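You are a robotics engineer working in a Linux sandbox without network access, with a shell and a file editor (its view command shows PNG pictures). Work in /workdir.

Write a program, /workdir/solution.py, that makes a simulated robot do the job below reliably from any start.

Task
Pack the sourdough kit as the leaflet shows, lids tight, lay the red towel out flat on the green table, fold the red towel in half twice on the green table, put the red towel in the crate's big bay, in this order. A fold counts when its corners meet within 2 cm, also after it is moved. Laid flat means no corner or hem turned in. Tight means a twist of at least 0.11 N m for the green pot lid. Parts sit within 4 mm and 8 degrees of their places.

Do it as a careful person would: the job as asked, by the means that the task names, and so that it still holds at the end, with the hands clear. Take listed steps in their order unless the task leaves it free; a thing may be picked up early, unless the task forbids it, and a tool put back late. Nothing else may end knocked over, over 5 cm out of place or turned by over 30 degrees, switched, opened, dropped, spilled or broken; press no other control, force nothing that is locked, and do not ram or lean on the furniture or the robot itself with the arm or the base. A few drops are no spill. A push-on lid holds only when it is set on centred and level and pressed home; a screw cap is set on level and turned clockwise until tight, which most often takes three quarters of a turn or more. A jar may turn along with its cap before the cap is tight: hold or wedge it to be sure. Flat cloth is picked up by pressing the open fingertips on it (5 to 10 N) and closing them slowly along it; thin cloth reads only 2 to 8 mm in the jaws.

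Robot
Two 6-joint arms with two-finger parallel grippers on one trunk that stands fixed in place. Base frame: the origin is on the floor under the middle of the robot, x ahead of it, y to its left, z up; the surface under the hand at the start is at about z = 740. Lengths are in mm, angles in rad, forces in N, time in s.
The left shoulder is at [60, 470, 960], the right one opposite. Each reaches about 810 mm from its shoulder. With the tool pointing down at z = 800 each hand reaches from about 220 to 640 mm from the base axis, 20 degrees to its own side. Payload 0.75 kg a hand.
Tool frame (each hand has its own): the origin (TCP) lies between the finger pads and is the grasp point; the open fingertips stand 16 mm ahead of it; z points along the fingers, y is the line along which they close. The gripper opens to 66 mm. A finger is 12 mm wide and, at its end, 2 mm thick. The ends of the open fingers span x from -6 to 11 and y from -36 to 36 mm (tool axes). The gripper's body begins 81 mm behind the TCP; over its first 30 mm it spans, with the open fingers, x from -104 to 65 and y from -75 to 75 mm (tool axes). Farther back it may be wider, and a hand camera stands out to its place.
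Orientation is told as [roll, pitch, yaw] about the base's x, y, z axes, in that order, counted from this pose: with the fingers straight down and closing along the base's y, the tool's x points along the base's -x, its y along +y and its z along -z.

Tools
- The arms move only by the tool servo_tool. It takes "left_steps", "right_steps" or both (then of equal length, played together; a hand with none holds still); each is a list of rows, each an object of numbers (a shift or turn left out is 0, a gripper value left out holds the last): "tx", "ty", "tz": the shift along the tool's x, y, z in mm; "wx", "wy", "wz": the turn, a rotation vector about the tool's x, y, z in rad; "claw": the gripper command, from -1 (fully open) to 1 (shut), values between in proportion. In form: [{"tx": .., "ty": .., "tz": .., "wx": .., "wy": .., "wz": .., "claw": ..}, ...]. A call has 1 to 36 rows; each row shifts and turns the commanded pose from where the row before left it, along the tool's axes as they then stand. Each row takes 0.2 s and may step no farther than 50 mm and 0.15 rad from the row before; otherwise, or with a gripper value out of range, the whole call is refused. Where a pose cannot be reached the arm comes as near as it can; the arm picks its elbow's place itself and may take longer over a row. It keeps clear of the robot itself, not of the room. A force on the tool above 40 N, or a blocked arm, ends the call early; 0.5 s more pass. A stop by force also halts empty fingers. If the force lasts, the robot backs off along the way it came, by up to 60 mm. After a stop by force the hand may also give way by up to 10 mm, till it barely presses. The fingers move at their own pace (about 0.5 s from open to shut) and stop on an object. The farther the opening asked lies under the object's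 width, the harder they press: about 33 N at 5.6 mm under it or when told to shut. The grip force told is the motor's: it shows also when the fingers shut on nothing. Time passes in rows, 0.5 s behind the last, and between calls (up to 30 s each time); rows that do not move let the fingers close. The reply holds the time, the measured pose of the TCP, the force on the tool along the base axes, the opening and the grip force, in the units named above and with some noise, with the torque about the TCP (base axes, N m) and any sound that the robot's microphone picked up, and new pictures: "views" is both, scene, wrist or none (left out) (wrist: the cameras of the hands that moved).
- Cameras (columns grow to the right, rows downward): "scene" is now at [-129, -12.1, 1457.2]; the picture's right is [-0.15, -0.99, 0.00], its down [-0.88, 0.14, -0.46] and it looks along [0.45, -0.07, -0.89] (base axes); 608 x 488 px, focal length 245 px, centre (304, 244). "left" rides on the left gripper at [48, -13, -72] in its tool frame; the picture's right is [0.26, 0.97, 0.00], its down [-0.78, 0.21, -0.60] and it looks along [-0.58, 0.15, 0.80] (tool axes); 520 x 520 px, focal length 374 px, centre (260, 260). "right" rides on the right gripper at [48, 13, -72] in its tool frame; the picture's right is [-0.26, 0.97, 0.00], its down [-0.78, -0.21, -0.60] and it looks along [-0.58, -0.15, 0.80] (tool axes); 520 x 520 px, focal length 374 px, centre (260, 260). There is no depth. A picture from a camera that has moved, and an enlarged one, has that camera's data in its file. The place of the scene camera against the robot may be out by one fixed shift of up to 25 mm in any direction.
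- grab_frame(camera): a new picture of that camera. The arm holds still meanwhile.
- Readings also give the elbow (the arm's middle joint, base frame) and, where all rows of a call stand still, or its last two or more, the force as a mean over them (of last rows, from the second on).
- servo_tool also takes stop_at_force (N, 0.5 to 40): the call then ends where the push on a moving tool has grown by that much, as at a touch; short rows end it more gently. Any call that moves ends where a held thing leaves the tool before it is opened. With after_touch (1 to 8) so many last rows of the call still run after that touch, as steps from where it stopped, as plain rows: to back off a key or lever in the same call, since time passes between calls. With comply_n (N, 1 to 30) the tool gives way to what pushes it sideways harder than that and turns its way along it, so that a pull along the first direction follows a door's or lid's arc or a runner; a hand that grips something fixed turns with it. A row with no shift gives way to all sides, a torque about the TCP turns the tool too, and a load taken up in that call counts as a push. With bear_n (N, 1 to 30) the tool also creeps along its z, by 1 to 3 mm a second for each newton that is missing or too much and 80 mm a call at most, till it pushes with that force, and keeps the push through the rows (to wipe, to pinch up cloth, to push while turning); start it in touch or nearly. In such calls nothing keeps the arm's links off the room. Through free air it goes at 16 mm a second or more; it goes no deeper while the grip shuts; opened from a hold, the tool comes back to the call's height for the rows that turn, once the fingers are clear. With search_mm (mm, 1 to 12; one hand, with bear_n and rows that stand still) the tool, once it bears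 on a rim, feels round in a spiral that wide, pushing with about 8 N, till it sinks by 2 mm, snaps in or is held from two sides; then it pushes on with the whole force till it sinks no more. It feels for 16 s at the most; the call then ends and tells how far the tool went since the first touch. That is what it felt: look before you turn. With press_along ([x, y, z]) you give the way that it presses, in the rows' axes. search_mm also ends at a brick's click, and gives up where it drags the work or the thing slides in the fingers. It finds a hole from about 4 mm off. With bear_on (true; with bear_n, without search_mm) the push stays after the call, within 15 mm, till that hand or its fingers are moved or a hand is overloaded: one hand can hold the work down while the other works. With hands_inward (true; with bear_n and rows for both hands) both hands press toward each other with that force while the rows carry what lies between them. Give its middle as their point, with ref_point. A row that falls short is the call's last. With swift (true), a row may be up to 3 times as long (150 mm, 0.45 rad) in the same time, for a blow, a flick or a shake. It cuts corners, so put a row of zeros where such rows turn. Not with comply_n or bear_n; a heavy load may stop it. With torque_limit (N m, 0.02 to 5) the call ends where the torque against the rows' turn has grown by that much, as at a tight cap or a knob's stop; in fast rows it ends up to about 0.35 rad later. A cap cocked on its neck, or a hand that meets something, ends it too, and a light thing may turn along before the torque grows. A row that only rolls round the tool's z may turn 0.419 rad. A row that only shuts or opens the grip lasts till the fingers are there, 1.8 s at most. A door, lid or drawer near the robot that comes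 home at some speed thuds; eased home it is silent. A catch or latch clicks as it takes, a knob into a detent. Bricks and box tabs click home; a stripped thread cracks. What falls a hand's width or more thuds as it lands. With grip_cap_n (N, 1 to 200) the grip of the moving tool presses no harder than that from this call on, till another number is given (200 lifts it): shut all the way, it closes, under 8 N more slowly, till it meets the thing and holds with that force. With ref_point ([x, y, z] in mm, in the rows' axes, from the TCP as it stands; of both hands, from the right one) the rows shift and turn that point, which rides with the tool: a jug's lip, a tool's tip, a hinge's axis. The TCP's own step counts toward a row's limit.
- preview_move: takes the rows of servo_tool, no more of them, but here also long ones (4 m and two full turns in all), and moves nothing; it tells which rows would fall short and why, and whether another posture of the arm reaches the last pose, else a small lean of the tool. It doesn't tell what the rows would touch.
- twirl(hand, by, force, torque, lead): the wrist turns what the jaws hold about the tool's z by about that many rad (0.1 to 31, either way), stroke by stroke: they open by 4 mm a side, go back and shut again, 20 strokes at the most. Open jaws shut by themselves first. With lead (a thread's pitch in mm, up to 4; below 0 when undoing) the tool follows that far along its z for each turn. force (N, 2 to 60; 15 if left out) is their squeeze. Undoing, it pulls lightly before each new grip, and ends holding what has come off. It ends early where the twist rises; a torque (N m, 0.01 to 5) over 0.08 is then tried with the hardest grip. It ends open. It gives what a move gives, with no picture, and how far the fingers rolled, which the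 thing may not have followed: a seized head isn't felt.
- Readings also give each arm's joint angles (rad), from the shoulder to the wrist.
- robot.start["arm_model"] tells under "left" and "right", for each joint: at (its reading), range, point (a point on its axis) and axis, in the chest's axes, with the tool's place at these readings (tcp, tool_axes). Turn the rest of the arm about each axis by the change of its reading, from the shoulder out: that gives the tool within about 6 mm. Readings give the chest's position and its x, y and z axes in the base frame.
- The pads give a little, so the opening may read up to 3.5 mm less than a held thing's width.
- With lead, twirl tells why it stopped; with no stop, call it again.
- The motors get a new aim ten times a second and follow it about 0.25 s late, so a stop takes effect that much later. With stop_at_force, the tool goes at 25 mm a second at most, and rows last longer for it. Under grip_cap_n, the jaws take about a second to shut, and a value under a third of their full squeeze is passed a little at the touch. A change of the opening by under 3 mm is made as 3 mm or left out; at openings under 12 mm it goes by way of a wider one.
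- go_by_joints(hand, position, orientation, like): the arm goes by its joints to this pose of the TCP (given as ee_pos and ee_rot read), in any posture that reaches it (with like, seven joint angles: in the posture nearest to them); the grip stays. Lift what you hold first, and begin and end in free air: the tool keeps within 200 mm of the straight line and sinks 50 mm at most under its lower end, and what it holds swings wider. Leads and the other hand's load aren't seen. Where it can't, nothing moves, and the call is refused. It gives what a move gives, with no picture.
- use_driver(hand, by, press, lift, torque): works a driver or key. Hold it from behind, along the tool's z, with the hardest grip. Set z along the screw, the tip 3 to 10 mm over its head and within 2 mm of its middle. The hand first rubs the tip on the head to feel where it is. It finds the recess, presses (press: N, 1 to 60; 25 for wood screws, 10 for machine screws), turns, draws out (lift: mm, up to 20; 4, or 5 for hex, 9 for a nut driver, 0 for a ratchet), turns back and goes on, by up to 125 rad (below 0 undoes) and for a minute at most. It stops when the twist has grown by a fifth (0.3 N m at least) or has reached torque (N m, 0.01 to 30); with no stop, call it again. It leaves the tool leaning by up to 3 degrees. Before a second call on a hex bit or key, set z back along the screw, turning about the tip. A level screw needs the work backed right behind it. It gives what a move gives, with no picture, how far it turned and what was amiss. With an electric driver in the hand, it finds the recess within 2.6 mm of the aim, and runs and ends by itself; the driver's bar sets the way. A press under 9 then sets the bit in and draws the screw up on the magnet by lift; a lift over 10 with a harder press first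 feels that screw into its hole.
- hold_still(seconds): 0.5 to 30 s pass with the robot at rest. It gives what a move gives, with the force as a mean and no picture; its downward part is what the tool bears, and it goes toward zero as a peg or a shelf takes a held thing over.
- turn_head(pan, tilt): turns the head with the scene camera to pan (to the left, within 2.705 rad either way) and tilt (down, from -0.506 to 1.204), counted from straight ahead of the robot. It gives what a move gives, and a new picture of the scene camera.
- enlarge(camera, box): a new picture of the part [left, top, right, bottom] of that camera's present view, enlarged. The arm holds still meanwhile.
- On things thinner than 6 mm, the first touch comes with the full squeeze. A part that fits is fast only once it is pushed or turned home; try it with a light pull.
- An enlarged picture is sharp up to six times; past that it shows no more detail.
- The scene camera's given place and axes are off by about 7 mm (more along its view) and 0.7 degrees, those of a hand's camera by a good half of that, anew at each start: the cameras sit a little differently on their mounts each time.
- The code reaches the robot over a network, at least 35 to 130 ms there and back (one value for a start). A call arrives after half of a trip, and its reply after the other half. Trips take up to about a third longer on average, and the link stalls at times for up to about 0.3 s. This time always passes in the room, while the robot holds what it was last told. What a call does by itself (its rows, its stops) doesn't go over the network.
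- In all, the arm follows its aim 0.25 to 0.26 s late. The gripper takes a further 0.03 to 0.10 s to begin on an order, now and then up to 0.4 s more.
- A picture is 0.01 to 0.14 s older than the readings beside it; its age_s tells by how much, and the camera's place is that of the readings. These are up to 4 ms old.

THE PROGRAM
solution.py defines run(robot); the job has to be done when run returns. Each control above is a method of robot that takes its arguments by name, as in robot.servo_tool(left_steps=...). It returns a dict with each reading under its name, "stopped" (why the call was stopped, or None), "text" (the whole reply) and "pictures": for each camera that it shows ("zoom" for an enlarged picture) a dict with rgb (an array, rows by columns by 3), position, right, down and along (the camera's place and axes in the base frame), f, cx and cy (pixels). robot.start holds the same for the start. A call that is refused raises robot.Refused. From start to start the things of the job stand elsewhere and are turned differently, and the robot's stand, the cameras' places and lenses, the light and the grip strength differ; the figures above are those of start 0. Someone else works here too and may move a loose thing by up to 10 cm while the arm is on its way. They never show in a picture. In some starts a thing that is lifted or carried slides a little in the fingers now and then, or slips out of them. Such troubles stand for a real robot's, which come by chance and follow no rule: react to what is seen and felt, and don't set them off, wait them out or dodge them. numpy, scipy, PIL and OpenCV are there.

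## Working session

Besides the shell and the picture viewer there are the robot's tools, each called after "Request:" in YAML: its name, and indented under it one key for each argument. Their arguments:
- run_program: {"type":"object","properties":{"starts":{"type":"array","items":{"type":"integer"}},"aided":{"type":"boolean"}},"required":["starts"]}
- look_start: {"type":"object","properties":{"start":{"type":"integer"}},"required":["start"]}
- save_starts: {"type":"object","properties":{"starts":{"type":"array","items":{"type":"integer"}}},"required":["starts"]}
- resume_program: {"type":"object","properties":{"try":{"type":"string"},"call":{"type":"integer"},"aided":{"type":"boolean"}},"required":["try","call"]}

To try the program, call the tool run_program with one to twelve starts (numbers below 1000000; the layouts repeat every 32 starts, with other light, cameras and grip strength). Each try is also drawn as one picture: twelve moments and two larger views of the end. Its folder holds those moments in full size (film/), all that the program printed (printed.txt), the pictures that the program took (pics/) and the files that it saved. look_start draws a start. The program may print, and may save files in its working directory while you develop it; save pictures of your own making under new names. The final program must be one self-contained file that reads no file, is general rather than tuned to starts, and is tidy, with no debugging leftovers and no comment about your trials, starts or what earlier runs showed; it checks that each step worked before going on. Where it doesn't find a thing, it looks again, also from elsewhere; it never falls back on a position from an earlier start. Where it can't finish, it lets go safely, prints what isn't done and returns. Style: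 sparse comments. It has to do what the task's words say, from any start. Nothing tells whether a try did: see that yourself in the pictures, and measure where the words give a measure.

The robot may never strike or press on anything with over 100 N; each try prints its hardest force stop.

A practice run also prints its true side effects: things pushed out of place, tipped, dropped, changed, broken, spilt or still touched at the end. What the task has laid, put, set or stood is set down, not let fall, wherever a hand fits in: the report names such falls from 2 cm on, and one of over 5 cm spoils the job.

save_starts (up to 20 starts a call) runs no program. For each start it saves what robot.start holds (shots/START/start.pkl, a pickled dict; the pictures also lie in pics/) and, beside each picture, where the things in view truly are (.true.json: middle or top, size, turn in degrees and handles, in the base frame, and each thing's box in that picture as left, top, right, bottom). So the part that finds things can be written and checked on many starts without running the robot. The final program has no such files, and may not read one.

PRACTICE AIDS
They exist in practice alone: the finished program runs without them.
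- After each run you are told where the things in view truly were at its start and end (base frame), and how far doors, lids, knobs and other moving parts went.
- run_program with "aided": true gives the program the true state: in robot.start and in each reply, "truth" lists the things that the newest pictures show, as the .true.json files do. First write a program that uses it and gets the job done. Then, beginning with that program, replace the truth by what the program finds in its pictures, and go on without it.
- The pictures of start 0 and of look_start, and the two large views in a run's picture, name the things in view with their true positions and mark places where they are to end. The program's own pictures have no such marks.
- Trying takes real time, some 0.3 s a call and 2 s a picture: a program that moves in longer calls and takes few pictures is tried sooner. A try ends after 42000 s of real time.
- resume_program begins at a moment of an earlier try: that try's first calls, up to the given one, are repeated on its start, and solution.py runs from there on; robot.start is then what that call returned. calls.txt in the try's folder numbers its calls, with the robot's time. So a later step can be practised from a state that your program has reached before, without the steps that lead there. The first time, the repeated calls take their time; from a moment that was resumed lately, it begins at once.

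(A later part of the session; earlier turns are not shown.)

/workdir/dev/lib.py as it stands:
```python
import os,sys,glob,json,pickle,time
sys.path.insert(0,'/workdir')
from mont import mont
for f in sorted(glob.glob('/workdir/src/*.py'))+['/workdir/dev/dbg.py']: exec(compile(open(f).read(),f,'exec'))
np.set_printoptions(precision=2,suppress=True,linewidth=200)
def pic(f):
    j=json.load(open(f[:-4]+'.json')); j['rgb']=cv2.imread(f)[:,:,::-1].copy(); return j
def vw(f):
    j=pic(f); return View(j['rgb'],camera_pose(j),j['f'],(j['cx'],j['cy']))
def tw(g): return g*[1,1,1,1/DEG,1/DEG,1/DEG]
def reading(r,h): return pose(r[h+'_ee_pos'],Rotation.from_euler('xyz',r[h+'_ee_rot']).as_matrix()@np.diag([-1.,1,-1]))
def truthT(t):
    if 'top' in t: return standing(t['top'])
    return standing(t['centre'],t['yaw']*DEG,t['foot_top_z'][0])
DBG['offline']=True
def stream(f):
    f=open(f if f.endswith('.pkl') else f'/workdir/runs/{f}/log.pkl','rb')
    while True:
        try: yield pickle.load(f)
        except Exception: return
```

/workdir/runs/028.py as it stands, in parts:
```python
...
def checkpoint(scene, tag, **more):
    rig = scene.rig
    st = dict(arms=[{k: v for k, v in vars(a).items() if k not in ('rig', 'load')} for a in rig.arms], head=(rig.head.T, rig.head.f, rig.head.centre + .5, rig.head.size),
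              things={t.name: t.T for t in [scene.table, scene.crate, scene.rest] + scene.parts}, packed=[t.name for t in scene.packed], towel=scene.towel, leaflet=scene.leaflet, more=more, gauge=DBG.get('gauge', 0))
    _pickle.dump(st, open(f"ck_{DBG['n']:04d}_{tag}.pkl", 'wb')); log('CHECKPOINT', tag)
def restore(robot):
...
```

Request:
run_program:
  starts: [1,10,19,24,25,14,0,5,11,13,20,31]
  aided: true

```text
start 1: the program ran to its end; ended at 997 s after 682 calls; force stops 0; side effects: none; picture: runs/028_start1/film.png
truly, at the start (base frame, mm): sourdough kit crate middle [490.0, -236.0, 758.0], turned -83.0 degrees; starter pot middle [565.0, 334.0, 771.0], turned 120.0 degrees; flour pot middle [285.0, 454.0, 768.0], turned 164.0 degrees; seed pot middle [365.0, 254.0, 765.0], turned -178.0 degrees; salt pot middle [483.0, 188.0, 762.0], turned 87.0 degrees; round flour brush middle [568.0, 572.0, 768.0], turned -79.0 degrees; small bowl scraper middle [391.0, 368.0, 776.0], turned -114.0 degrees; green pot lid middle [267.0, 318.0, 747.0], turned -103.0 degrees; yellow pot lid middle [583.0, 444.0, 747.0], turned 42.0 degrees; purple pot lid middle [459.0, 266.0, 747.0], turned 72.0 degrees; blue pot lid middle [424.0, 461.0, 747.0], turned -175.0 degrees; red towel middle [380.0, 82.0, 759.0], its own corners [[431.0, 131.0, 741.0], [500.0, 34.0, 741.0], [301.0, 73.0, 741.0], [285.0, 195.0, 751.0]], 27% lying open; green table top [550.0, 80.0, 740.0], turned -90.0 degrees; crate's big bay top [551.0, -229.0, 745.0], turned -83.0 degrees; scraper rest middle [391.0, 368.0, 749.0], turned -114.0 degrees; sourdough kit leaflet middle [765.0, 449.0, 873.0], turned -89.0 degrees
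truly, at the end (base frame, mm): sourdough kit crate middle [456.0, -368.0, 758.0], turned 2.0 degrees; starter pot middle [565.0, 334.0, 771.0], turned 120.0 degrees; flour pot middle [285.0, 454.0, 768.0], turned 164.0 degrees; seed pot middle [383.0, 275.0, 765.0], turned -172.0 degrees; salt pot middle [461.0, 190.0, 762.0], turned 94.0 degrees; round flour brush middle [568.0, 572.0, 768.0], turned -79.0 degrees; small bowl scraper middle [391.0, 368.0, 776.0], turned -114.0 degrees; green pot lid middle [267.0, 318.0, 747.0], turned -103.0 degrees; yellow pot lid middle [583.0, 444.0, 747.0], turned 42.0 degrees; purple pot lid middle [459.0, 266.0, 747.0], turned 72.0 degrees; blue pot lid middle [424.0, 461.0, 747.0], turned -175.0 degrees; red towel middle [479.0, 46.0, 746.0], its own corners [[573.0, 243.0, 744.0], [343.0, 237.0, 741.0], [311.0, -151.0, 750.0], [541.0, -50.0, 754.0]], 80% lying open; green table top [550.0, 80.0, 740.0], turned -90.0 degrees; crate's big bay top [455.0, -306.0, 745.0], turned 2.0 degrees; scraper rest middle [391.0, 368.0, 749.0], turned -114.0 degrees

start 10: the program ran to its end; ended at 959 s after 609 calls; force stops 2, the hardest at 48 N; side effects: none; picture: runs/028_start10/film.png
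truly, at the start (base frame, mm): sourdough kit crate middle [568.0, -272.0, 758.0], turned 57.0 degrees; starter pot middle [577.0, 436.0, 771.0], turned -83.0 degrees; flour pot middle [328.0, 559.0, 768.0], turned 99.0 degrees; seed pot middle [663.0, 446.0, 765.0], turned -128.0 degrees; salt pot middle [674.0, 184.0, 762.0], turned -143.0 degrees; round flour brush middle [582.0, 232.0, 768.0], turned -7.0 degrees; small bowl scraper middle [305.0, 435.0, 776.0], turned -86.0 degrees; green pot lid middle [409.0, 451.0, 747.0], turned -75.0 degrees; yellow pot lid middle [494.0, 332.0, 747.0], turned 78.0 degrees; purple pot lid middle [353.0, 287.0, 747.0], turned -14.0 degrees; blue pot lid middle [599.0, 100.0, 747.0], turned 80.0 degrees; red towel middle [406.0, 58.0, 758.0], its own corners [[461.0, 75.0, 741.0], [524.0, 0.0, 759.0], [342.0, 39.0, 741.0], [322.0, 189.0, 741.0]], 29% lying open; green table top [600.0, 80.0, 740.0], turned -90.0 degrees; crate's big bay top [516.0, -238.0, 745.0], turned 57.0 degrees; scraper rest middle [305.0, 435.0, 749.0], turned -86.0 degrees
truly, at the end (base frame, mm): sourdough kit crate middle [396.0, -214.0, 758.0], turned 5.0 degrees; starter pot middle [577.0, 436.0, 771.0], turned -83.0 degrees; flour pot middle [328.0, 559.0, 768.0], turned 99.0 degrees; seed pot middle [663.0, 446.0, 765.0], turned -128.0 degrees; salt pot middle [674.0, 184.0, 762.0], turned -143.0 degrees; round flour brush middle [619.0, 223.0, 768.0], turned -19.0 degrees; small bowl scraper middle [305.0, 435.0, 776.0], turned -86.0 degrees; green pot lid middle [409.0, 451.0, 747.0], turned -75.0 degrees; yellow pot lid middle [494.0, 332.0, 747.0], turned 78.0 degrees; purple pot lid middle [364.0, 116.0, 747.0], turned -68.0 degrees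; blue pot lid middle [625.0, 107.0, 747.0], turned 66.0 degrees; red towel middle [407.0, -142.0, 750.0], its own corners [[489.0, -42.0, 749.0], [453.0, -35.0, 770.0], [495.0, -54.0, 746.0], [496.0, -56.0, 752.0]], 27% lying open; green table top [600.0, 80.0, 740.0], turned -90.0 degrees; crate's big bay top [391.0, -153.0, 745.0], turned 5.0 degrees; scraper rest middle [305.0, 435.0, 749.0], turned -86.0 degrees

start 19: the program ran to its end; ended at 966 s after 597 calls; force stops 0; side effects: none; picture: runs/028_start19/film.png
truly, at the start (base frame, mm): sourdough kit crate middle [523.0, -243.0, 758.0], turned -8.0 degrees; starter pot middle [507.0, 463.0, 771.0], turned -70.0 degrees; flour pot middle [617.0, 337.0, 768.0], turned -67.0 degrees; seed pot middle [313.0, 436.0, 765.0], turned 38.0 degrees; salt pot middle [504.0, 292.0, 762.0], turned 145.0 degrees; round flour brush middle [321.0, 536.0, 768.0], turned -17.0 degrees; small bowl scraper middle [409.0, 494.0, 776.0], turned -111.0 degrees; green pot lid middle [493.0, 608.0, 747.0], turned -147.0 degrees; yellow pot lid middle [386.0, 390.0, 747.0], turned 11.0 degrees; purple pot lid middle [316.0, 273.0, 747.0], turned -110.0 degrees; blue pot lid middle [479.0, 227.0, 747.0], turned 174.0 degrees; red towel middle [401.0, 97.0, 755.0], its own corners [[465.0, 110.0, 741.0], [517.0, 21.0, 751.0], [347.0, 81.0, 741.0], [334.0, 221.0, 741.0]], 31% lying open; green table top [600.0, 80.0, 740.0], turned -90.0 degrees; crate's big bay top [531.0, -182.0, 745.0], turned -8.0 degrees; scraper rest middle [409.0, 494.0, 749.0], turned -111.0 degrees
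truly, at the end (base frame, mm): sourdough kit crate middle [416.0, -220.0, 758.0], turned 1.0 degrees; starter pot middle [507.0, 463.0, 771.0], turned -70.0 degrees; flour pot middle [643.0, 345.0, 768.0], turned -66.0 degrees; seed pot middle [313.0, 436.0, 765.0], turned 38.0 degrees; salt pot middle [514.0, 302.0, 762.0], turned 144.0 degrees; round flour brush middle [321.0, 536.0, 768.0], turned -17.0 degrees; small bowl scraper middle [409.0, 494.0, 776.0], turned -111.0 degrees; green pot lid middle [493.0, 608.0, 747.0], turned -147.0 degrees; yellow pot lid middle [386.0, 390.0, 747.0], turned 11.0 degrees; purple pot lid middle [270.0, 312.0, 747.0], turned -95.0 degrees; blue pot lid middle [422.0, -5.0, 748.0], turned -155.0 degrees; red towel middle [430.0, -160.0, 751.0], its own corners [[514.0, -82.0, 756.0], [528.0, -116.0, 749.0], [531.0, -70.0, 750.0], [519.0, -65.0, 746.0]], 26% lying open; green table top [600.0, 80.0, 740.0], turned -90.0 degrees; crate's big bay top [414.0, -158.0, 745.0], turned 1.0 degrees; scraper rest middle [409.0, 494.0, 749.0], turned -111.0 degrees

start 24: the program ran to its end; ended at 974 s after 637 calls; force stops 2, the hardest at 46 N; side effects: sk towel is still touched; picture: runs/028_start24/film.png
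truly, at the start (base frame, mm): sourdough kit crate middle [583.0, -329.0, 758.0], turned -77.0 degrees; starter pot middle [635.0, 429.0, 771.0], turned 6.0 degrees; flour pot middle [442.0, 267.0, 768.0], turned -20.0 degrees; seed pot middle [557.0, 608.0, 765.0], turned -48.0 degrees; salt pot middle [660.0, 233.0, 762.0], turned 145.0 degrees; round flour brush middle [335.0, 227.0, 768.0], turned -151.0 degrees; small bowl scraper middle [409.0, 360.0, 776.0], turned -108.0 degrees; green pot lid middle [370.0, 484.0, 747.0], turned 160.0 degrees; yellow pot lid middle [547.0, 422.0, 747.0], turned 76.0 degrees; purple pot lid middle [665.0, 522.0, 747.0], turned -2.0 degrees; blue pot lid middle [513.0, 318.0, 747.0], turned -115.0 degrees; red towel middle [457.0, 50.0, 759.0], its own corners [[503.0, 94.0, 741.0], [580.0, 6.0, 756.0], [388.0, 29.0, 741.0], [386.0, 153.0, 742.0]], 26% lying open; green table top [600.0, 80.0, 740.0], turned -90.0 degrees; crate's big bay top [643.0, -315.0, 745.0], turned -77.0 degrees; scraper rest middle [409.0, 360.0, 749.0], turned -108.0 degrees
truly, at the end (base frame, mm): sourdough kit crate middle [481.0, -369.0, 758.0], turned -5.0 degrees; starter pot middle [635.0, 429.0, 771.0], turned 6.0 degrees; flour pot middle [442.0, 267.0, 768.0], turned -20.0 degrees; seed pot middle [557.0, 608.0, 765.0], turned -48.0 degrees; salt pot middle [660.0, 233.0, 762.0], turned 145.0 degrees; small bowl scraper middle [414.0, 377.0, 776.0], turned -90.0 degrees; green pot lid middle [370.0, 484.0, 747.0], turned 160.0 degrees; yellow pot lid middle [547.0, 422.0, 747.0], turned 76.0 degrees; purple pot lid middle [665.0, 522.0, 747.0], turned -2.0 degrees; blue pot lid middle [456.0, 353.0, 747.0], turned 102.0 degrees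; red towel middle [391.0, 286.0, 802.0], its own corners [[416.0, 287.0, 762.0], [307.0, 294.0, 836.0], [320.0, 316.0, 827.0], [602.0, 321.0, 741.0]], 29% lying open; green table top [600.0, 80.0, 740.0], turned -90.0 degrees; crate's big bay top [487.0, -308.0, 745.0], turned -5.0 degrees; scraper rest middle [417.0, 376.0, 749.0], turned -90.0 degrees

start 25: the program ran to its end; ended at 922 s after 592 calls; force stops 1, the hardest at 44 N; side effects: sk towel is still touched; picture: runs/028_start25/film.png
truly, at the start (base frame, mm): sourdough kit crate middle [510.0, -326.0, 758.0], turned 10.0 degrees; starter pot middle [543.0, 408.0, 771.0], turned -92.0 degrees; flour pot middle [418.0, 555.0, 768.0], turned 7.0 degrees; seed pot middle [624.0, -38.0, 765.0], turned -146.0 degrees; salt pot middle [527.0, 245.0, 762.0], turned 169.0 degrees; round flour brush middle [556.0, 111.0, 768.0], turned 45.0 degrees; small bowl scraper middle [444.0, 366.0, 776.0], turned -104.0 degrees; green pot lid middle [362.0, 474.0, 747.0], turned -27.0 degrees; yellow pot lid middle [515.0, 491.0, 747.0], turned 162.0 degrees; purple pot lid middle [382.0, 247.0, 747.0], turned -64.0 degrees; blue pot lid middle [270.0, 189.0, 747.0], turned -93.0 degrees; red towel middle [422.0, 44.0, 758.0], its own corners [[470.0, 84.0, 741.0], [540.0, -6.0, 747.0], [340.0, 28.0, 741.0], [365.0, 164.0, 742.0]], 26% lying open; green table top [600.0, 30.0, 740.0], turned -90.0 degrees; crate's big bay top [499.0, -264.0, 745.0], turned 10.0 degrees; scraper rest middle [444.0, 366.0, 749.0], turned -104.0 degrees
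truly, at the end (base frame, mm): sourdough kit crate middle [564.0, -396.0, 758.0], turned 1.0 degrees; starter pot middle [543.0, 408.0, 771.0], turned -92.0 degrees; flour pot middle [418.0, 555.0, 768.0], turned 7.0 degrees; seed pot middle [624.0, -38.0, 765.0], turned -146.0 degrees; salt pot middle [489.0, 259.0, 762.0], turned -65.0 degrees; small bowl scraper middle [459.0, 372.0, 776.0], turned -94.0 degrees; green pot lid middle [362.0, 474.0, 747.0], turned -27.0 degrees; yellow pot lid middle [515.0, 491.0, 747.0], turned 162.0 degrees; purple pot lid middle [412.0, 253.0, 747.0], turned -80.0 degrees; blue pot lid middle [258.0, 192.0, 747.0], turned -84.0 degrees; red towel middle [454.0, 51.0, 747.0], its own corners [[324.0, -138.0, 741.0], [620.0, -114.0, 741.0], [624.0, 235.0, 741.0], [328.0, 232.0, 741.0]], 85% lying open; green table top [600.0, 30.0, 740.0], turned -90.0 degrees; crate's big bay top [563.0, -334.0, 745.0], turned 1.0 degrees; scraper rest middle [460.0, 357.0, 749.0], turned -94.0 degrees

start 14: the program ran to its end; ended at 1105 s after 715 calls; force stops 2, the hardest at 50 N; side effects: sk towel is still touched; picture: runs/028_start14/film.png
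truly, at the start (base frame, mm): sourdough kit crate middle [533.0, -249.0, 758.0], turned 106.0 degrees; starter pot middle [410.0, 528.0, 771.0], turned -30.0 degrees; flour pot middle [666.0, 341.0, 768.0], turned -68.0 degrees; seed pot middle [610.0, 205.0, 765.0], turned -128.0 degrees; salt pot middle [410.0, 261.0, 762.0], turned -25.0 degrees; round flour brush middle [473.0, 168.0, 768.0], turned -22.0 degrees; small bowl scraper middle [498.0, 427.0, 776.0], turned -117.0 degrees; green pot lid middle [407.0, 407.0, 747.0], turned -116.0 degrees; yellow pot lid middle [573.0, 306.0, 747.0], turned -132.0 degrees; purple pot lid middle [506.0, 518.0, 747.0], turned -146.0 degrees; blue pot lid middle [336.0, 192.0, 747.0], turned 119.0 degrees; red towel middle [431.0, 15.0, 759.0], its own corners [[496.0, 45.0, 741.0], [542.0, -48.0, 754.0], [368.0, 11.0, 741.0], [378.0, 126.0, 741.0]], 26% lying open; green table top [600.0, 30.0, 740.0], turned -90.0 degrees; crate's big bay top [473.0, -267.0, 745.0], turned 106.0 degrees; scraper rest middle [498.0, 427.0, 749.0], turned -117.0 degrees
truly, at the end (base frame, mm): sourdough kit crate middle [496.0, -414.0, 758.0], turned 5.0 degrees; starter pot middle [410.0, 528.0, 771.0], turned -30.0 degrees; flour pot middle [666.0, 341.0, 768.0], turned -68.0 degrees; seed pot middle [668.0, 230.0, 765.0], turned -140.0 degrees; salt pot middle [415.0, 261.0, 762.0], turned -20.0 degrees; round flour brush middle [393.0, 230.0, 759.0], turned 68.0 degrees; small bowl scraper middle [498.0, 427.0, 776.0], turned -117.0 degrees; green pot lid middle [407.0, 407.0, 747.0], turned -116.0 degrees; yellow pot lid middle [573.0, 306.0, 747.0], turned -132.0 degrees; purple pot lid middle [506.0, 518.0, 747.0],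 turned -146.0 degrees; blue pot lid middle [399.0, 96.0, 747.0], turned 37.0 degrees; red towel middle [433.0, 59.0, 1121.0], its own corners [[417.0, 319.0, 1125.0], [411.0, 96.0, 965.0], [415.0, -217.0, 1140.0], [394.0, 59.0, 1045.0]], 16% lying open; green table top [600.0, 30.0, 740.0], turned -90.0 degrees; crate's big bay top [491.0, -352.0, 745.0], turned 5.0 degrees; scraper rest middle [498.0, 427.0, 749.0], turned -117.0 degrees

start 0: the program ran to its end; ended at 1776 s after 1308 calls; force stops 0; side effects: sk towel is still touched; picture: runs/028_start0/film.png
truly, at the start (base frame, mm): sourdough kit crate middle [567.0, -420.0, 758.0], turned -146.0 degrees; starter pot middle [504.0, 285.0, 771.0], turned 110.0 degrees; flour pot middle [333.0, 466.0, 768.0], turned -43.0 degrees; seed pot middle [601.0, 205.0, 765.0], turned 9.0 degrees; salt pot middle [330.0, 351.0, 762.0], turned -121.0 degrees; round flour brush middle [403.0, 417.0, 768.0], turned -93.0 degrees; small bowl scraper middle [411.0, 307.0, 776.0], turned -72.0 degrees; green pot lid middle [308.0, 278.0, 747.0], turned 84.0 degrees; yellow pot lid middle [496.0, 99.0, 747.0], turned 173.0 degrees; purple pot lid middle [533.0, 443.0, 747.0], turned -25.0 degrees; blue pot lid middle [357.0, 114.0, 747.0], turned 46.0 degrees; red towel middle [414.0, -28.0, 757.0], its own corners [[471.0, 8.0, 741.0], [531.0, -96.0, 743.0], [353.0, -21.0, 748.0], [348.0, 95.0, 752.0]], 26% lying open; green table top [600.0, -70.0, 740.0], turned -90.0 degrees; crate's big bay top [601.0, -472.0, 745.0], turned -146.0 degrees; scraper rest middle [411.0, 307.0, 749.0], turned -72.0 degrees
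truly, at the end (base frame, mm): sourdough kit crate middle [468.0, -426.0, 758.0], turned -11.0 degrees; starter pot middle [361.0, -569.0, 776.0], turned 41.0 degrees; flour pot middle [437.0, -584.0, 773.0], turned -83.0 degrees; round flour brush middle [369.0, -503.0, 773.0], turned 137.0 degrees; small bowl scraper middle [450.0, -516.0, 775.0], turned 169.0 degrees; green pot lid middle [361.0, -569.0, 804.0], turned 166.0 degrees; yellow pot lid middle [437.0, -584.0, 798.0], turned -81.0 degrees; red towel middle [400.0, 35.0, 746.0], its own corners [[301.0, -127.0, 743.0], [557.0, -157.0, 745.0], [564.0, 229.0, 741.0], [299.0, 199.0, 741.0]], 80% lying open; green table top [600.0, -70.0, 740.0], turned -90.0 degrees; crate's big bay top [480.0, -365.0, 745.0], turned -11.0 degrees; scraper rest middle [305.0, 489.0, 749.0], turned 1.0 degrees

start 5: the program ran to its end; ended at 1716 s after 1263 calls; force stops 0; side effects: sk towel is still touched; picture: runs/028_start5/film.png
truly, at the start (base frame, mm): sourdough kit crate middle [478.0, -492.0, 758.0], turned -89.0 degrees; starter pot middle [485.0, 62.0, 771.0], turned 122.0 degrees; flour pot middle [667.0, -205.0, 768.0], turned 166.0 degrees; seed pot middle [453.0, -22.0, 765.0], turned 79.0 degrees; salt pot middle [280.0, 84.0, 762.0], turned -31.0 degrees; round flour brush middle [544.0, 327.0, 768.0], turned -80.0 degrees; small bowl scraper middle [353.0, 211.0, 776.0], turned -56.0 degrees; green pot lid middle [266.0, 176.0, 747.0], turned 6.0 degrees; yellow pot lid middle [447.0, 311.0, 747.0], turned 174.0 degrees; purple pot lid middle [353.0, 354.0, 747.0], turned -138.0 degrees; blue pot lid middle [382.0, 122.0, 747.0], turned -69.0 degrees; red towel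 middle [356.0, -183.0, 758.0], its own corners [[409.0, -142.0, 741.0], [472.0, -243.0, 754.0], [276.0, -189.0, 741.0], [297.0, -80.0, 741.0]], 25% lying open; green table top [550.0, -170.0, 740.0], turned -90.0 degrees; crate's big bay top [540.0, -491.0, 745.0], turned -89.0 degrees; scraper rest middle [353.0, 211.0, 749.0], turned -56.0 degrees; sourdough kit leaflet middle [736.0, 170.0, 873.0], turned -82.0 degrees
truly, at the end (base frame, mm): sourdough kit crate middle [554.0, -483.0, 758.0], turned -13.0 degrees; starter pot middle [442.0, -624.0, 776.0], turned 117.0 degrees; flour pot middle [518.0, -640.0, 773.0], turned -85.0 degrees; seed pot middle [593.0, -657.0, 770.0], turned 97.0 degrees; salt pot middle [608.0, -593.0, 767.0], turned -13.0 degrees; round flour brush middle [452.0, -557.0, 773.0], turned -22.0 degrees; small bowl scraper middle [526.0, -576.0, 785.0], turned -103.0 degrees; green pot lid middle [442.0, -624.0, 804.0], turned -60.0 degrees; yellow pot lid middle [518.0, -640.0, 798.0], turned 118.0 degrees; purple pot lid middle [593.0, -657.0, 792.0], turned -15.0 degrees; blue pot lid middle [608.0, -593.0, 786.0], turned 66.0 degrees; red towel middle [439.0, 39.0, 1036.0], its own corners [[430.0, 183.0, 1154.0], [440.0, 210.0, 917.0], [449.0, -144.0, 858.0], [417.0, -135.0, 1137.0]], 14% lying open; green table top [550.0, -170.0, 740.0], turned -90.0 degrees; crate's big bay top [567.0, -423.0, 745.0], turned -13.0 degrees

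start 11: the program ran to its end; ended at 1996 s after 1396 calls; force stops 0; side effects: sk towel is still touched; picture: runs/028_start11/film.png
truly, at the start (base frame, mm): sourdough kit crate middle [723.0, -288.0, 758.0], turned -143.0 degrees; starter pot middle [570.0, 463.0, 771.0], turned -125.0 degrees; flour pot middle [460.0, 553.0, 768.0], turned 88.0 degrees; seed pot middle [589.0, 577.0, 765.0], turned 176.0 degrees; salt pot middle [582.0, 272.0, 762.0], turned 130.0 degrees; round flour brush middle [508.0, 181.0, 768.0], turned 80.0 degrees; small bowl scraper middle [498.0, 305.0, 776.0], turned -110.0 degrees; green pot lid middle [412.0, 402.0, 747.0], turned -19.0 degrees; yellow pot lid middle [363.0, 191.0, 747.0], turned 36.0 degrees; purple pot lid middle [370.0, 497.0, 747.0], turned 50.0 degrees; blue pot lid middle [367.0, 288.0, 747.0], turned 13.0 degrees; red towel middle [480.0, 32.0, 759.0], its own corners [[531.0, 81.0, 741.0], [600.0, -16.0, 741.0], [401.0, 23.0, 741.0], [385.0, 145.0, 751.0]], 27% lying open; green table top [650.0, 30.0, 740.0], turned -90.0 degrees; crate's big bay top [760.0, -338.0, 745.0], turned -143.0 degrees; scraper rest middle [498.0, 305.0, 749.0], turned -110.0 degrees; sourdough kit leaflet middle [789.0, 355.0, 873.0], turned -103.0 degrees
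truly, at the end (base frame, mm): sourdough kit crate middle [464.0, -411.0, 758.0], turned -1.0 degrees; starter pot middle [382.0, -571.0, 776.0], turned -50.0 degrees; flour pot middle [459.0, -572.0, 773.0], turned -138.0 degrees; seed pot middle [538.0, -574.0, 770.0], turned -37.0 degrees; salt pot middle [540.0, -509.0, 767.0], turned 39.0 degrees; round flour brush middle [380.0, -505.0, 773.0], turned -178.0 degrees; small bowl scraper middle [462.0, -505.0, 775.0], turned 179.0 degrees; green pot lid middle [382.0, -571.0, 804.0], turned -152.0 degrees; yellow pot lid middle [459.0, -572.0, 798.0], turned 170.0 degrees; purple pot lid middle [538.0, -574.0, 792.0], turned -86.0 degrees; blue pot lid middle [540.0, -509.0, 786.0], turned -45.0 degrees; red towel middle [464.0, 115.0, 744.0], its own corners [[472.0, 316.0, 745.0], [481.0, 307.0, 741.0], [591.0, -46.0, 748.0], [588.0, -32.0, 747.0]], 47% lying open; green table top [650.0, 30.0, 740.0], turned -90.0 degrees; crate's big bay top [465.0, -349.0, 745.0], turned -1.0 degrees; sourdough kit leaflet middle [789.0, 355.0, 873.0], turned -103.0 degrees; scraper rest middle [357.0, 497.0, 749.0], turned 0.0 degrees

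start 13: the program ran to its end; ended at 1487 s after 1058 calls; force stops 1, the hardest at 40 N; side effects: sk towel is still touched; picture: runs/028_start13/film.png
truly, at the start (base frame, mm): sourdough kit crate middle [489.0, -499.0, 758.0], turned -168.0 degrees; starter pot middle [497.0, 241.0, 771.0], turned 110.0 degrees; flour pot middle [378.0, 50.0, 768.0], turned -121.0 degrees; seed pot middle [558.0, 93.0, 765.0], turned -13.0 degrees; salt pot middle [481.0, 74.0, 762.0], turned 94.0 degrees; round flour brush middle [502.0, -6.0, 768.0], turned -4.0 degrees; small bowl scraper middle [282.0, 192.0, 776.0], turned -91.0 degrees; green pot lid middle [277.0, 40.0, 747.0], turned 1.0 degrees; yellow pot lid middle [308.0, 343.0, 747.0], turned -132.0 degrees; purple pot lid middle [388.0, 168.0, 747.0], turned 86.0 degrees; blue pot lid middle [601.0, 365.0, 747.0], turned 27.0 degrees; red towel middle [403.0, -146.0, 758.0], its own corners [[456.0, -92.0, 741.0], [509.0, -198.0, 746.0], [323.0, -150.0, 741.0], [338.0, -36.0, 741.0]], 26% lying open; green table top [550.0, -170.0, 740.0], turned -90.0 degrees; crate's big bay top [502.0, -560.0, 745.0], turned -168.0 degrees; scraper rest middle [282.0, 192.0, 749.0], turned -91.0 degrees
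truly, at the end (base frame, mm): sourdough kit crate middle [436.0, -465.0, 758.0], turned -6.0 degrees; starter pot middle [279.0, 52.0, 786.0], turned 79.0 degrees; flour pot middle [403.0, 58.0, 768.0], turned -104.0 degrees; salt pot middle [462.0, 104.0, 762.0], turned 100.0 degrees; round flour brush middle [345.0, -552.0, 773.0], turned 111.0 degrees; small bowl scraper middle [426.0, -558.0, 775.0], turned 175.0 degrees; green pot lid middle [277.0, 40.0, 747.0], turned 1.0 degrees; yellow pot lid middle [308.0, 343.0, 747.0], turned -132.0 degrees; purple pot lid middle [421.0, 109.0, 747.0], turned 7.0 degrees; blue pot lid middle [601.0, 365.0, 747.0], turned 27.0 degrees; red towel middle [429.0, 30.0, 1038.0], its own corners [[413.0, 212.0, 1155.0], [426.0, 192.0, 870.0], [446.0, -152.0, 914.0], [443.0, -131.0, 1130.0]], 15% lying open; green table top [550.0, -170.0, 740.0], turned -90.0 degrees; crate's big bay top [443.0, -404.0, 745.0], turned -6.0 degrees

start 20: the program ran to its end; ended at 2127 s after 1195 calls; force stops 0; side effects: sk towel is still touched; picture: runs/028_start20/film.png
truly, at the start (base frame, mm): sourdough kit crate middle [578.0, -406.0, 758.0], turned 146.0 degrees; starter pot middle [315.0, 317.0, 771.0], turned 136.0 degrees; flour pot middle [517.0, 103.0, 768.0], turned -97.0 degrees; seed pot middle [413.0, 65.0, 765.0], turned -48.0 degrees; salt pot middle [497.0, 358.0, 762.0], turned -58.0 degrees; round flour brush middle [470.0, 446.0, 768.0], turned -178.0 degrees; small bowl scraper middle [429.0, 330.0, 776.0], turned -83.0 degrees; green pot lid middle [646.0, 212.0, 747.0], turned 117.0 degrees; yellow pot lid middle [606.0, -120.0, 747.0], turned 149.0 degrees; purple pot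 lid middle [546.0, 268.0, 747.0], turned -104.0 degrees; blue pot lid middle [411.0, 138.0, 747.0], turned -32.0 degrees; red towel middle [430.0, -68.0, 759.0], its own corners [[481.0, -19.0, 741.0], [550.0, -116.0, 741.0], [351.0, -77.0, 741.0], [335.0, 45.0, 751.0]], 27% lying open; green table top [600.0, -70.0, 740.0], turned -90.0 degrees; crate's big bay top [543.0, -458.0, 745.0], turned 146.0 degrees; scraper rest middle [429.0, 330.0, 749.0], turned -83.0 degrees
truly, at the end (base frame, mm): sourdough kit crate middle [559.0, -427.0, 758.0], turned 30.0 degrees; starter pot middle [315.0, 317.0, 771.0], turned 136.0 degrees; flour pot middle [613.0, 102.0, 768.0], turned -108.0 degrees; salt pot middle [497.0, 358.0, 762.0], turned -58.0 degrees; round flour brush middle [499.0, -516.0, 770.0], turned 76.0 degrees; small bowl scraper middle [606.0, -508.0, 775.0], turned -151.0 degrees; yellow pot lid middle [648.0, -134.0, 747.0], turned 150.0 degrees; purple pot lid middle [545.0, 268.0, 747.0], turned -104.0 degrees; red towel middle [492.0, 41.0, 763.0], its own corners [[599.0, 185.0, 768.0], [428.0, 168.0, 762.0], [388.0, -153.0, 798.0], [568.0, -119.0, 753.0]], 59% lying open; green table top [600.0, -70.0, 740.0], turned -90.0 degrees; crate's big bay top [528.0, -374.0, 745.0], turned 30.0 degrees; scraper rest middle [312.0, 501.0, 749.0], turned 0.0 degrees; sourdough kit leaflet middle [814.0, 240.0, 873.0], turned -90.0 degrees

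start 31: the program ran to its end; ended at 1923 s after 1494 calls; force stops 0; side effects: sk towel is still touched; picture: runs/028_start31/film.png
truly, at the start (base frame, mm): sourdough kit crate middle [455.0, -521.0, 758.0], turned 167.0 degrees; starter pot middle [596.0, 135.0, 771.0], turned -101.0 degrees; flour pot middle [390.0, 344.0, 768.0], turned -138.0 degrees; seed pot middle [441.0, -3.0, 765.0], turned -171.0 degrees; salt pot middle [618.0, -75.0, 762.0], turned 35.0 degrees; round flour brush middle [525.0, 41.0, 768.0], turned 57.0 degrees; small bowl scraper middle [365.0, 225.0, 776.0], turned -53.0 degrees; green pot lid middle [491.0, 236.0, 747.0], turned 152.0 degrees; yellow pot lid middle [515.0, 374.0, 747.0], turned -57.0 degrees; purple pot lid middle [264.0, 153.0, 747.0], turned -8.0 degrees; blue pot lid middle [259.0, 38.0, 747.0], turned -7.0 degrees; red towel middle [370.0, -145.0, 758.0], its own corners [[415.0, -102.0, 741.0], [486.0, -186.0, 744.0], [278.0, -163.0, 741.0], [298.0, -25.0, 741.0]], 27% lying open; green table top [550.0, -170.0, 740.0], turned -90.0 degrees; crate's big bay top [441.0, -581.0, 745.0], turned 167.0 degrees; scraper rest middle [365.0, 225.0, 749.0], turned -53.0 degrees
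truly, at the end (base frame, mm): sourdough kit crate middle [489.0, -432.0, 758.0], turned 28.0 degrees; starter pot middle [495.0, -610.0, 776.0], turned 16.0 degrees; flour pot middle [563.0, -574.0, 773.0], turned -9.0 degrees; seed pot middle [633.0, -539.0, 770.0], turned 20.0 degrees; salt pot middle [601.0, -480.0, 767.0], turned 146.0 degrees; round flour brush middle [460.0, -553.0, 773.0], turned -158.0 degrees; small bowl scraper middle [523.0, -515.0, 784.0], turned -154.0 degrees; green pot lid middle [495.0, -610.0, 804.0], turned -107.0 degrees; yellow pot lid middle [563.0, -574.0, 798.0], turned 75.0 degrees; purple pot lid middle [633.0, -539.0, 792.0], turned 80.0 degrees; blue pot lid middle [601.0, -480.0, 786.0], turned -145.0 degrees; red towel middle [458.0, 255.0, 760.0], its own corners [[267.0, 267.0, 749.0], [349.0, 283.0, 753.0], [559.0, 309.0, 815.0], [377.0, 289.0, 750.0]], 29% lying open; green table top [550.0, -170.0, 740.0], turned -90.0 degrees; crate's big bay top [460.0, -377.0, 745.0], turned 28.0 degrees; sourdough kit leaflet middle [775.0, 199.0, 873.0], turned -90.0 degrees; scraper rest middle [280.0, 401.0, 749.0], turned 1.0 degrees
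```

```bash
cd /workdir; for n in 0 5 11 13 20 31; do echo "== $n"; grep -E "TROUBLE|EXCEPTION|DROP|PACKED|CAP|Error" runs/028_start$n/out.txt | awk '{k=$0; sub(/^[0-9]+ [0-9]+s /,"",k); if(k!=p){if(c>1)print "   x" c; print; c=0} c++; p=k}' | cut -c1-150; done
```

```text
== 0
102 150s DROP brush free tilt 21
105 152s TROUBLE the brush slipped out of the fingers
199 284s DROP green pot bay tilt 1
202 287s TROUBLE the green pot slipped out of the fingers
402 526s TROUBLE the purple pot does not go into its seat
627 810s DROP yellow lid table tilt 1
630 813s TROUBLE the yellow lid slipped out of the fingers
811 1029s PACKED ['scraper', 'brush', 'green pot', 'yellow pot', 'purple pot', 'blue pot', 'green lid', 'yellow lid', 'purple lid', 'blue lid'] real 2
1308 1776s CAP
== 5
53 68s DROP scraper free tilt 69
56 71s TROUBLE the scraper slipped out of the fingers
154 209s TROUBLE the brush is no longer where it was
306 389s DROP purple pot free tilt 23
309 392s TROUBLE the purple pot slipped out of the fingers
634 786s PACKED ['scraper', 'brush', 'green pot', 'yellow pot', 'purple pot', 'blue pot', 'green lid', 'yellow lid', 'purple lid', 'blue lid'] real 19
997 1326s TOWEL TROUBLE the second fold is uneven
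1263 1716s CAP
== 11
171 261s TROUBLE the green pot is no longer where it was
352 483s TROUBLE the crate keeps moving
476 650s TROUBLE no room to set the green lid down
585 788s TROUBLE the green lid does not go into its seat
809 1051s TROUBLE the crate keeps moving
920 1191s PACKED ['scraper', 'brush', 'green pot', 'yellow pot', 'purple pot', 'blue pot', 'green lid', 'yellow lid', 'purple lid', 'blue lid'] real 3
1396 1996s CAP
== 13
163 215s TROUBLE the green pot is no longer where it was
   x27
484 630s EXCEPTION Traceback (most recent call last):
484 630s PACKED ['scraper', 'brush'] real 1515
1058 1487s CAP
== 20
125 180s DROP brush bay tilt 12
128 183s TROUBLE the brush slipped out of the fingers
158 240s TROUBLE the brush is nowhere to be seen
   x4
266 447s TROUBLE no hand can take the brush
   x2
314 547s TROUBLE the brush is nowhere to be seen
332 578s TROUBLE no hand can take the brush
362 641s TROUBLE the brush is nowhere to be seen
   x3
440 790s TROUBLE no hand can take the brush
470 854s TROUBLE the brush is nowhere to be seen
   x7
668 1238s TROUBLE no hand can take the brush
698 1302s TROUBLE the brush is nowhere to be seen
716 1333s TROUBLE no hand can take the brush
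746 1398s TROUBLE the brush is nowhere to be seen
764 1429s TROUBLE no hand can take the brush
794 1493s TROUBLE the brush is nowhere to be seen
   x2
842 1583s TROUBLE no hand can take the brush
849 1590s EXCEPTION Traceback (most recent call last):
849 1590s PACKED ['scraper'] real 3358
1016 1826s TROUBLE the towel is not in view
1021 1838s TROUBLE the towel slipped out of the fingers
1195 2127s CAP
== 31
431 537s TROUBLE the green lid does not go into its seat
605 760s TROUBLE the green lid does not come tight
770 970s UNPACKED green lid
   x2
1086 1335s PACKED ['scraper', 'brush', 'green pot', 'yellow pot', 'purple pot', 'blue pot', 'green lid', 'yellow lid', 'purple lid', 'blue lid'] real 
1494 1923s CAP
```

```bash
cd /workdir && for n in 1 10 19 24 25 14; do echo "== $n"; grep -E "TROUBLE|EXCEPTION|CHECKPOINT|TOWEL|CAP|Error|MOVED" runs/028_start$n/out.txt | sed 's/CHECKPOINT //' | cut -c1-100 | paste -sd'|'; done; for n in 0 5 11 13 20 31; do echo "== $n"; grep -E "CHECKPOINT" runs/028_start$n/out.txt | sed 's/CHECKPOINT //' | paste -sd'|'; done
```

```text
== 1
82 95s aside|125 163s TROUBLE the towel is not in view|130 173s TROUBLE the towel slipped out of the fingers|637 970s TOWEL TROUBLE the towel does not lie flat|646 977s aside|646 977s TOWEL TROUBLE the towel does not lie flat|655 982s aside|655 982s TOWEL TROUBLE the towel does not lie flat|664 987s aside|664 987s TOWEL TROUBLE the towel does not lie flat|673 992s aside|673 992s TOWEL TROUBLE the towel does not lie flat|682 996s EXCEPTION Traceback (most recent call last):|    log('TOWEL', attempt(lambda: put_towel_away(s, p, f)), 'real %.0f' % (_time.time() - DBG['t0']))|682 996s TOWEL None real 6691
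== 10
62 75s aside|511 807s flat|533 848s fold1|555 895s fold2|581 921s fetched|609 958s TOWEL True real 6588
== 19
43 51s aside|203 316s TROUBLE the towel cannot be reached|322 518s flat|343 553s fold1|364 595s TOWEL TROUBLE the second fold is uneven|373 600s aside|413 662s TROUBLE the towel cannot be reached|502 808s flat|523 849s fold1|544 901s fold2|570 927s fetched|597 965s TOWEL True real 7138
== 24
83 97s aside|246 353s TROUBLE an arm is held up|472 713s TROUBLE the towel cannot be reached|637 974s CAP
== 25
42 50s aside|592 922s CAP
== 14
103 123s aside|589 914s TROUBLE the towel slipped out of the fingers|715 1105s CAP
== 0
811 1029s packed|937 1186s aside
== 5
634 786s packed|720 884s aside|950 1245s flat|973 1288s fold1|1006 1331s aside
== 11
920 1191s packed|1066 1385s aside|1338 1849s flat|1359 1891s fold1
== 13
484 630s packed|614 785s aside
== 20
849 1590s packed|956 1728s aside
== 31
1086 1335s packed|1211 1491s aside
```

```bash
cd /workdir && grep -vE "lower|  find" runs/028_start13/out.txt | awk '$1>=135 && $1<=176' | cut -c1-230; grep "find green" runs/028_start13/out.txt | head -14 | paste -sd'|'
```

```text
135 175s DONE brush
135 175s   SEAT brush [1.6 0.2 1.2] tilt 0 yaw -28.0 z [745.0, 801.0] crate [545.0, -550.0] -145.0 F [-1.2, -0.8, -4.7]
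142 179s   TRUE brush [560.0, -425.0, 773.0] tilt 0 yaw -28.0 est-true [-0.1 -2.2 -1.3] tilt 0.0 yaw -145.4 {}
142 179s   TRUE crate [545.0, -550.0, 758.0] tilt 0 yaw -145.0 est-true [ 1.4 -2.   0. ] tilt 0.0 yaw -145.4 {}
142 179s hop green pot [502.3 227.3 740. ] left lean 0 to [284.  40. 740.] cost 42
145 187s   sight left [-0.1 -0.1 -0.2 -0.  -0.1 -0. ] chi 0.8 held 0.00 {'green pot': 0.7, 'blue lid': 0.6}
145 187s   TRUE green pot [497.0, 241.0, 771.0] tilt 0 yaw 110.0 est-true [1.2 0.5 0. ] tilt 0.0 yaw 0.0 {}
149 191s taking green pot [ 0.2 -0.4 -0.2]
151 194s took green pot 50.8
154 198s   hold green pot 0.90 [-0.   0.1 -1.5  0.1  0.1 -0. ]
154 198s   sight left [0. 0. 0. 0. 0. 0.] chi 0.0 held 0.90 {}
157 201s put green pot [ 2.6 -5.8 14.9]
159 204s   TRUE green pot [283.0, 48.0, 786.0] tilt 0 yaw 80.0 est-true [-0.   0.7 -0. ] tilt 1.0 yaw -30.4 {}
159 204s hop green pot [284.  40. 740.] right lean 10 to None cost 7
163 215s TROUBLE the green pot is no longer where it was
172 222s   TRUE green pot [283.0, 48.0, 786.0] tilt 0 yaw 80.0 est-true [  8.5   1.  -15. ] tilt 0.0 yaw -0.0 {}
172 222s   TRUE crate [545.0, -550.0, 758.0] tilt 0 yaw -145.0 est-true [ 1.4 -2.   0. ] tilt 0.0 yaw -145.4 {}
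172 222s hop green pot [295.2  34.4 740. ] right lean 0 to None cost 7
175 230s TROUBLE the green pot is no longer where it was
10 6s   find green lid [0.66]|10 6s   find green pot [0.28, -0.36]|45 55s   find green lid [0.79, 0.67]|45 55s   find green pot [0.3, -0.37]|94 126s   find green lid [0.03, 0.11]|94 126s   find green pot [0.8, 0.7, 0.31]|142 179s   find green lid [0.11]|142 179s   find green pot [0.81, 0.7, 0.33]|145 187s   find green pot [0.81, 0.71, -0.3]|163 215s   find green pot [0.13, 0.02, -0.02]|172 222s   find green lid [0.39]|172 222s   find green pot [0.4, 0.25]|175 230s   find green pot [-0.1, -0.16, -0.23]|184 238s   find green lid [0.27]
```

```bash
cd /workdir && ls runs/028_start13 | grep survey | head -5; cat strip.py; python3 - <<'EOF'
import cv2,numpy as np
I=[cv2.imread(f'/workdir/runs/028_start13/d{n:04d}_survey.jpg') for n in (10,45,94,142)]
print(I[0].shape)
cv2.imwrite('/workdir/v/a.png',np.hstack([i[380:900,380:780] for i in I]))
EOF
```

```text
d0010_survey.jpg
d0045_survey.jpg
d0094_survey.jpg
d0142_survey.jpg
d0172_survey.jpg
import sys,cv2,numpy as np,os
# strip.py cols width files...
cols,w=int(sys.argv[1]),int(sys.argv[2]); h=int(w*.78); T=[]
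for f in sys.argv[3:]:
    I=cv2.imread(f); k=min(w/I.shape[1],h/I.shape[0]); I=cv2.resize(I,None,fx=k,fy=k,interpolation=cv2.INTER_AREA)[:h,:w]
    I=cv2.copyMakeBorder(I,0,h-I.shape[0],0,w-I.shape[1],0); cv2.putText(I,f.split('start')[-1][:-4].replace('/s0',' '),(2,12),0,.42,(255,255,255),1); T.append(I)
T+=[0*T[0]]*(-len(T)%cols)
cv2.imwrite('/workdir/v/a.png',np.vstack([np.hstack(T[i:i+cols]) for i in range(0,len(T),cols)]))
(976, 1824, 3)
```

View /workdir/v/a.png

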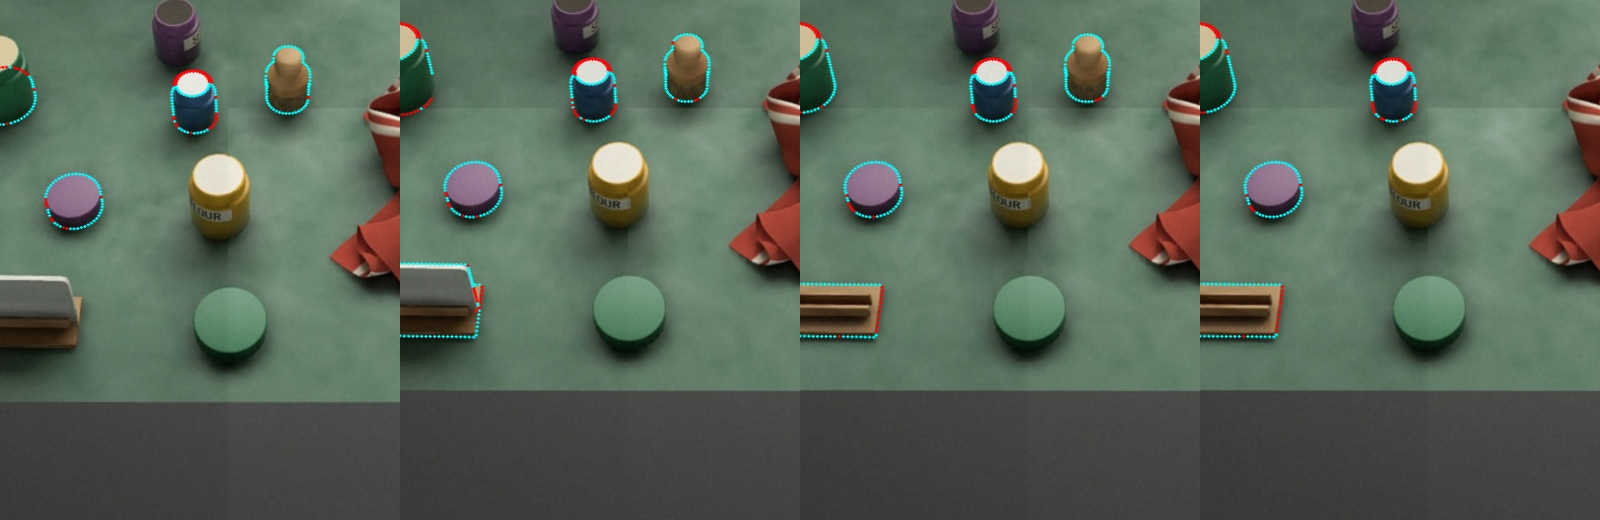

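```bash
cd /workdir && cat dev/t36.py; ls runs | grep start | sed 's/.*start//' | sort -n | uniq | paste -sd' '; ls runs/028_start13/pics | head -12 | paste -sd' '; ls runs/028_start13/pics | wc -l; grep "  find" runs/028_start13/out.txt | head -10 | paste -sd'|'; df -h /workdir | tail -1; cat dev/replay.py
```

```text
exec(open('/workdir/dev/lib.py').read())
from replay import Replay
def views(run,start):
    d=f'/workdir/runs/{run}_start{start}'; R=Replay(d,start); rig=Rig(R); s=Scene(rig)
    rig.park(); v=s.find_table(); gauge(s); yield s,v,R.n,dict(DBG['truth'])
    G=[]
    for nm,k,r,_ in R.log:
        R.n+=1
        for t in r.get('truth') or []: DBG['truth'][t['name']]=t
        f=R.pics.pop(0) if nm in ('grab_frame','enlarge','turn_head') and R.pics else None
        if nm=='enlarge' and f and 1000<json.load(open(f[:-4]+'.json'))['f']<1100: G.append(f)
        if G and G[-1]==f: continue
        if len(G)>1:
            P=[pic(f) for f in G]; P=P[max(i for i,p in enumerate(P) if i==0 or p['cy']>P[i-1]['cy']+2):]; n=sum(abs(p['cy']-P[0]['cy'])<2 for p in P)
            yield s,View(np.vstack([np.hstack([p['rgb'] for p in P[i:i+n]]) for i in range(0,len(P),n)]),rig.head.T,P[0]['f'],(P[0]['cx'],P[0]['cy'])),R.n,dict(DBG['truth'])
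        G=[]
if __name__=='__main__':
  L=[]; out=[]; log=lambda *a:out.append(a[1:]) if a[0]=='  find' else None
  for a in sys.argv[1:]:
    run,start,*ks=a.split(':')
    for k,(s,v,n,T) in enumerate(views(run,int(start))):
        if k>max(map(int,ks)): break
        if str(k) not in ks: continue
        s.find_clutter(v); t0=time.time()
        for p in s.parts: p.T=None
        for p in s.pots+[s.scraper,s.brush]:
            t=T[TRUE_NAMES[p.name]]
            if abs(t['foot_top_z'][0]-745)<.6: continue
            s.find_part(v,p); print(a,n,out[-1],'tilt',t['tilt'],None if p.T is None else (p.middle-t['centre']-DBG['gauge'],int(bearing(p.T[:3,2])/DEG)))
            if t['tilt']>20 or p.T is None or tilt(p.T)>1:
                u=np.int32(v.project(np.array(t['centre'])+DBG['gauge'])*4); L.append(cv2.getRectSubPix(draw(v,[p],(),4),(400,400),tuple(map(float,u))))
        print('%.1fs'%(time.time()-t0))
  if L: cv2.imwrite('/workdir/v/a.png',np.vstack([np.hstack((L+[0*L[0]]*3)[i:i+4]) for i in range(0,len(L),4)]))
0 1 2 3 4 5 6 8 10 11 12 13 14 15 17 19 20 22 23 24 25 31
000_left.json 000_left.png 000_right.json 000_right.png 000_scene.json 000_scene.png 002_scene.json 002_scene.png 004_scene.json 004_scene.png 005_zoom.json 005_zoom.png
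866
10 6s   find blue lid [1.09]|10 6s   find purple lid [1.0]|10 6s   find yellow lid [1.13]|10 6s   find green lid [0.66]|10 6s   find blue pot [0.46, 0.21]|10 6s   find purple pot [0.28, 0.11]|10 6s   find yellow pot [0.27, -0.06]|10 6s   find green pot [0.28, -0.36]|10 6s   find brush [0.99, 0.81]|10 6s   find scraper [0.42, 0.21]
/dev/vda        252G  5.6G   76G   7% /
import sys,json,pickle,glob,cv2,numpy as np,os
def stream(f):
    f=open(f,'rb')
    while True:
        try: yield pickle.load(f)
        except Exception: return
class End(BaseException): pass
class Replay:
    class Refused(Exception): pass
    def __init__(s,d,start):
        s.d=d; s.log=stream(d+'/log.pkl'); s.n=0; s.pics=[f for f in sorted(glob.glob(d+'/pics/*.png'),key=lambda f:int(os.path.basename(f).split('_')[0])) if '/000_' not in f]
        p=d+'/start.pkl'
        s.start=pickle.load(open(p if os.path.exists(p) else f'/workdir/shots/{start}/start.pkl','rb'))
    def __getattr__(s,name):
        def call(**k):
            try: nm,kk,r,_=next(s.log)
            except StopIteration: raise End
            s.n+=1
            if nm!=name: print('diverged at',s.n,nm,name); raise End
            r['pictures']={}
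            for f in [s.pics.pop(0)] if name in ('grab_frame','enlarge','turn_head') else []:
                j=json.load(open(f[:-4]+'.json')); j['rgb']=cv2.imread(f)[:,:,::-1].copy()
                s.last=f; r['pictures'][f[:-4].split('_')[-1]]=j
            return r
        return call
def replay(run,start,hook,quiet=True,source=None):
    G={'__name__':'sol'}
    src=source or f'/workdir/runs/{run}.py'
    exec(compile(open(src).read(),src,'exec'),G)
    G['DBG']['offline']=True
    if quiet: G['log']=lambda *a:None
    hook(G)
    try: G['run'](Replay(f'/workdir/runs/{run}_start{start}',start))
    except End: pass
    return G
```

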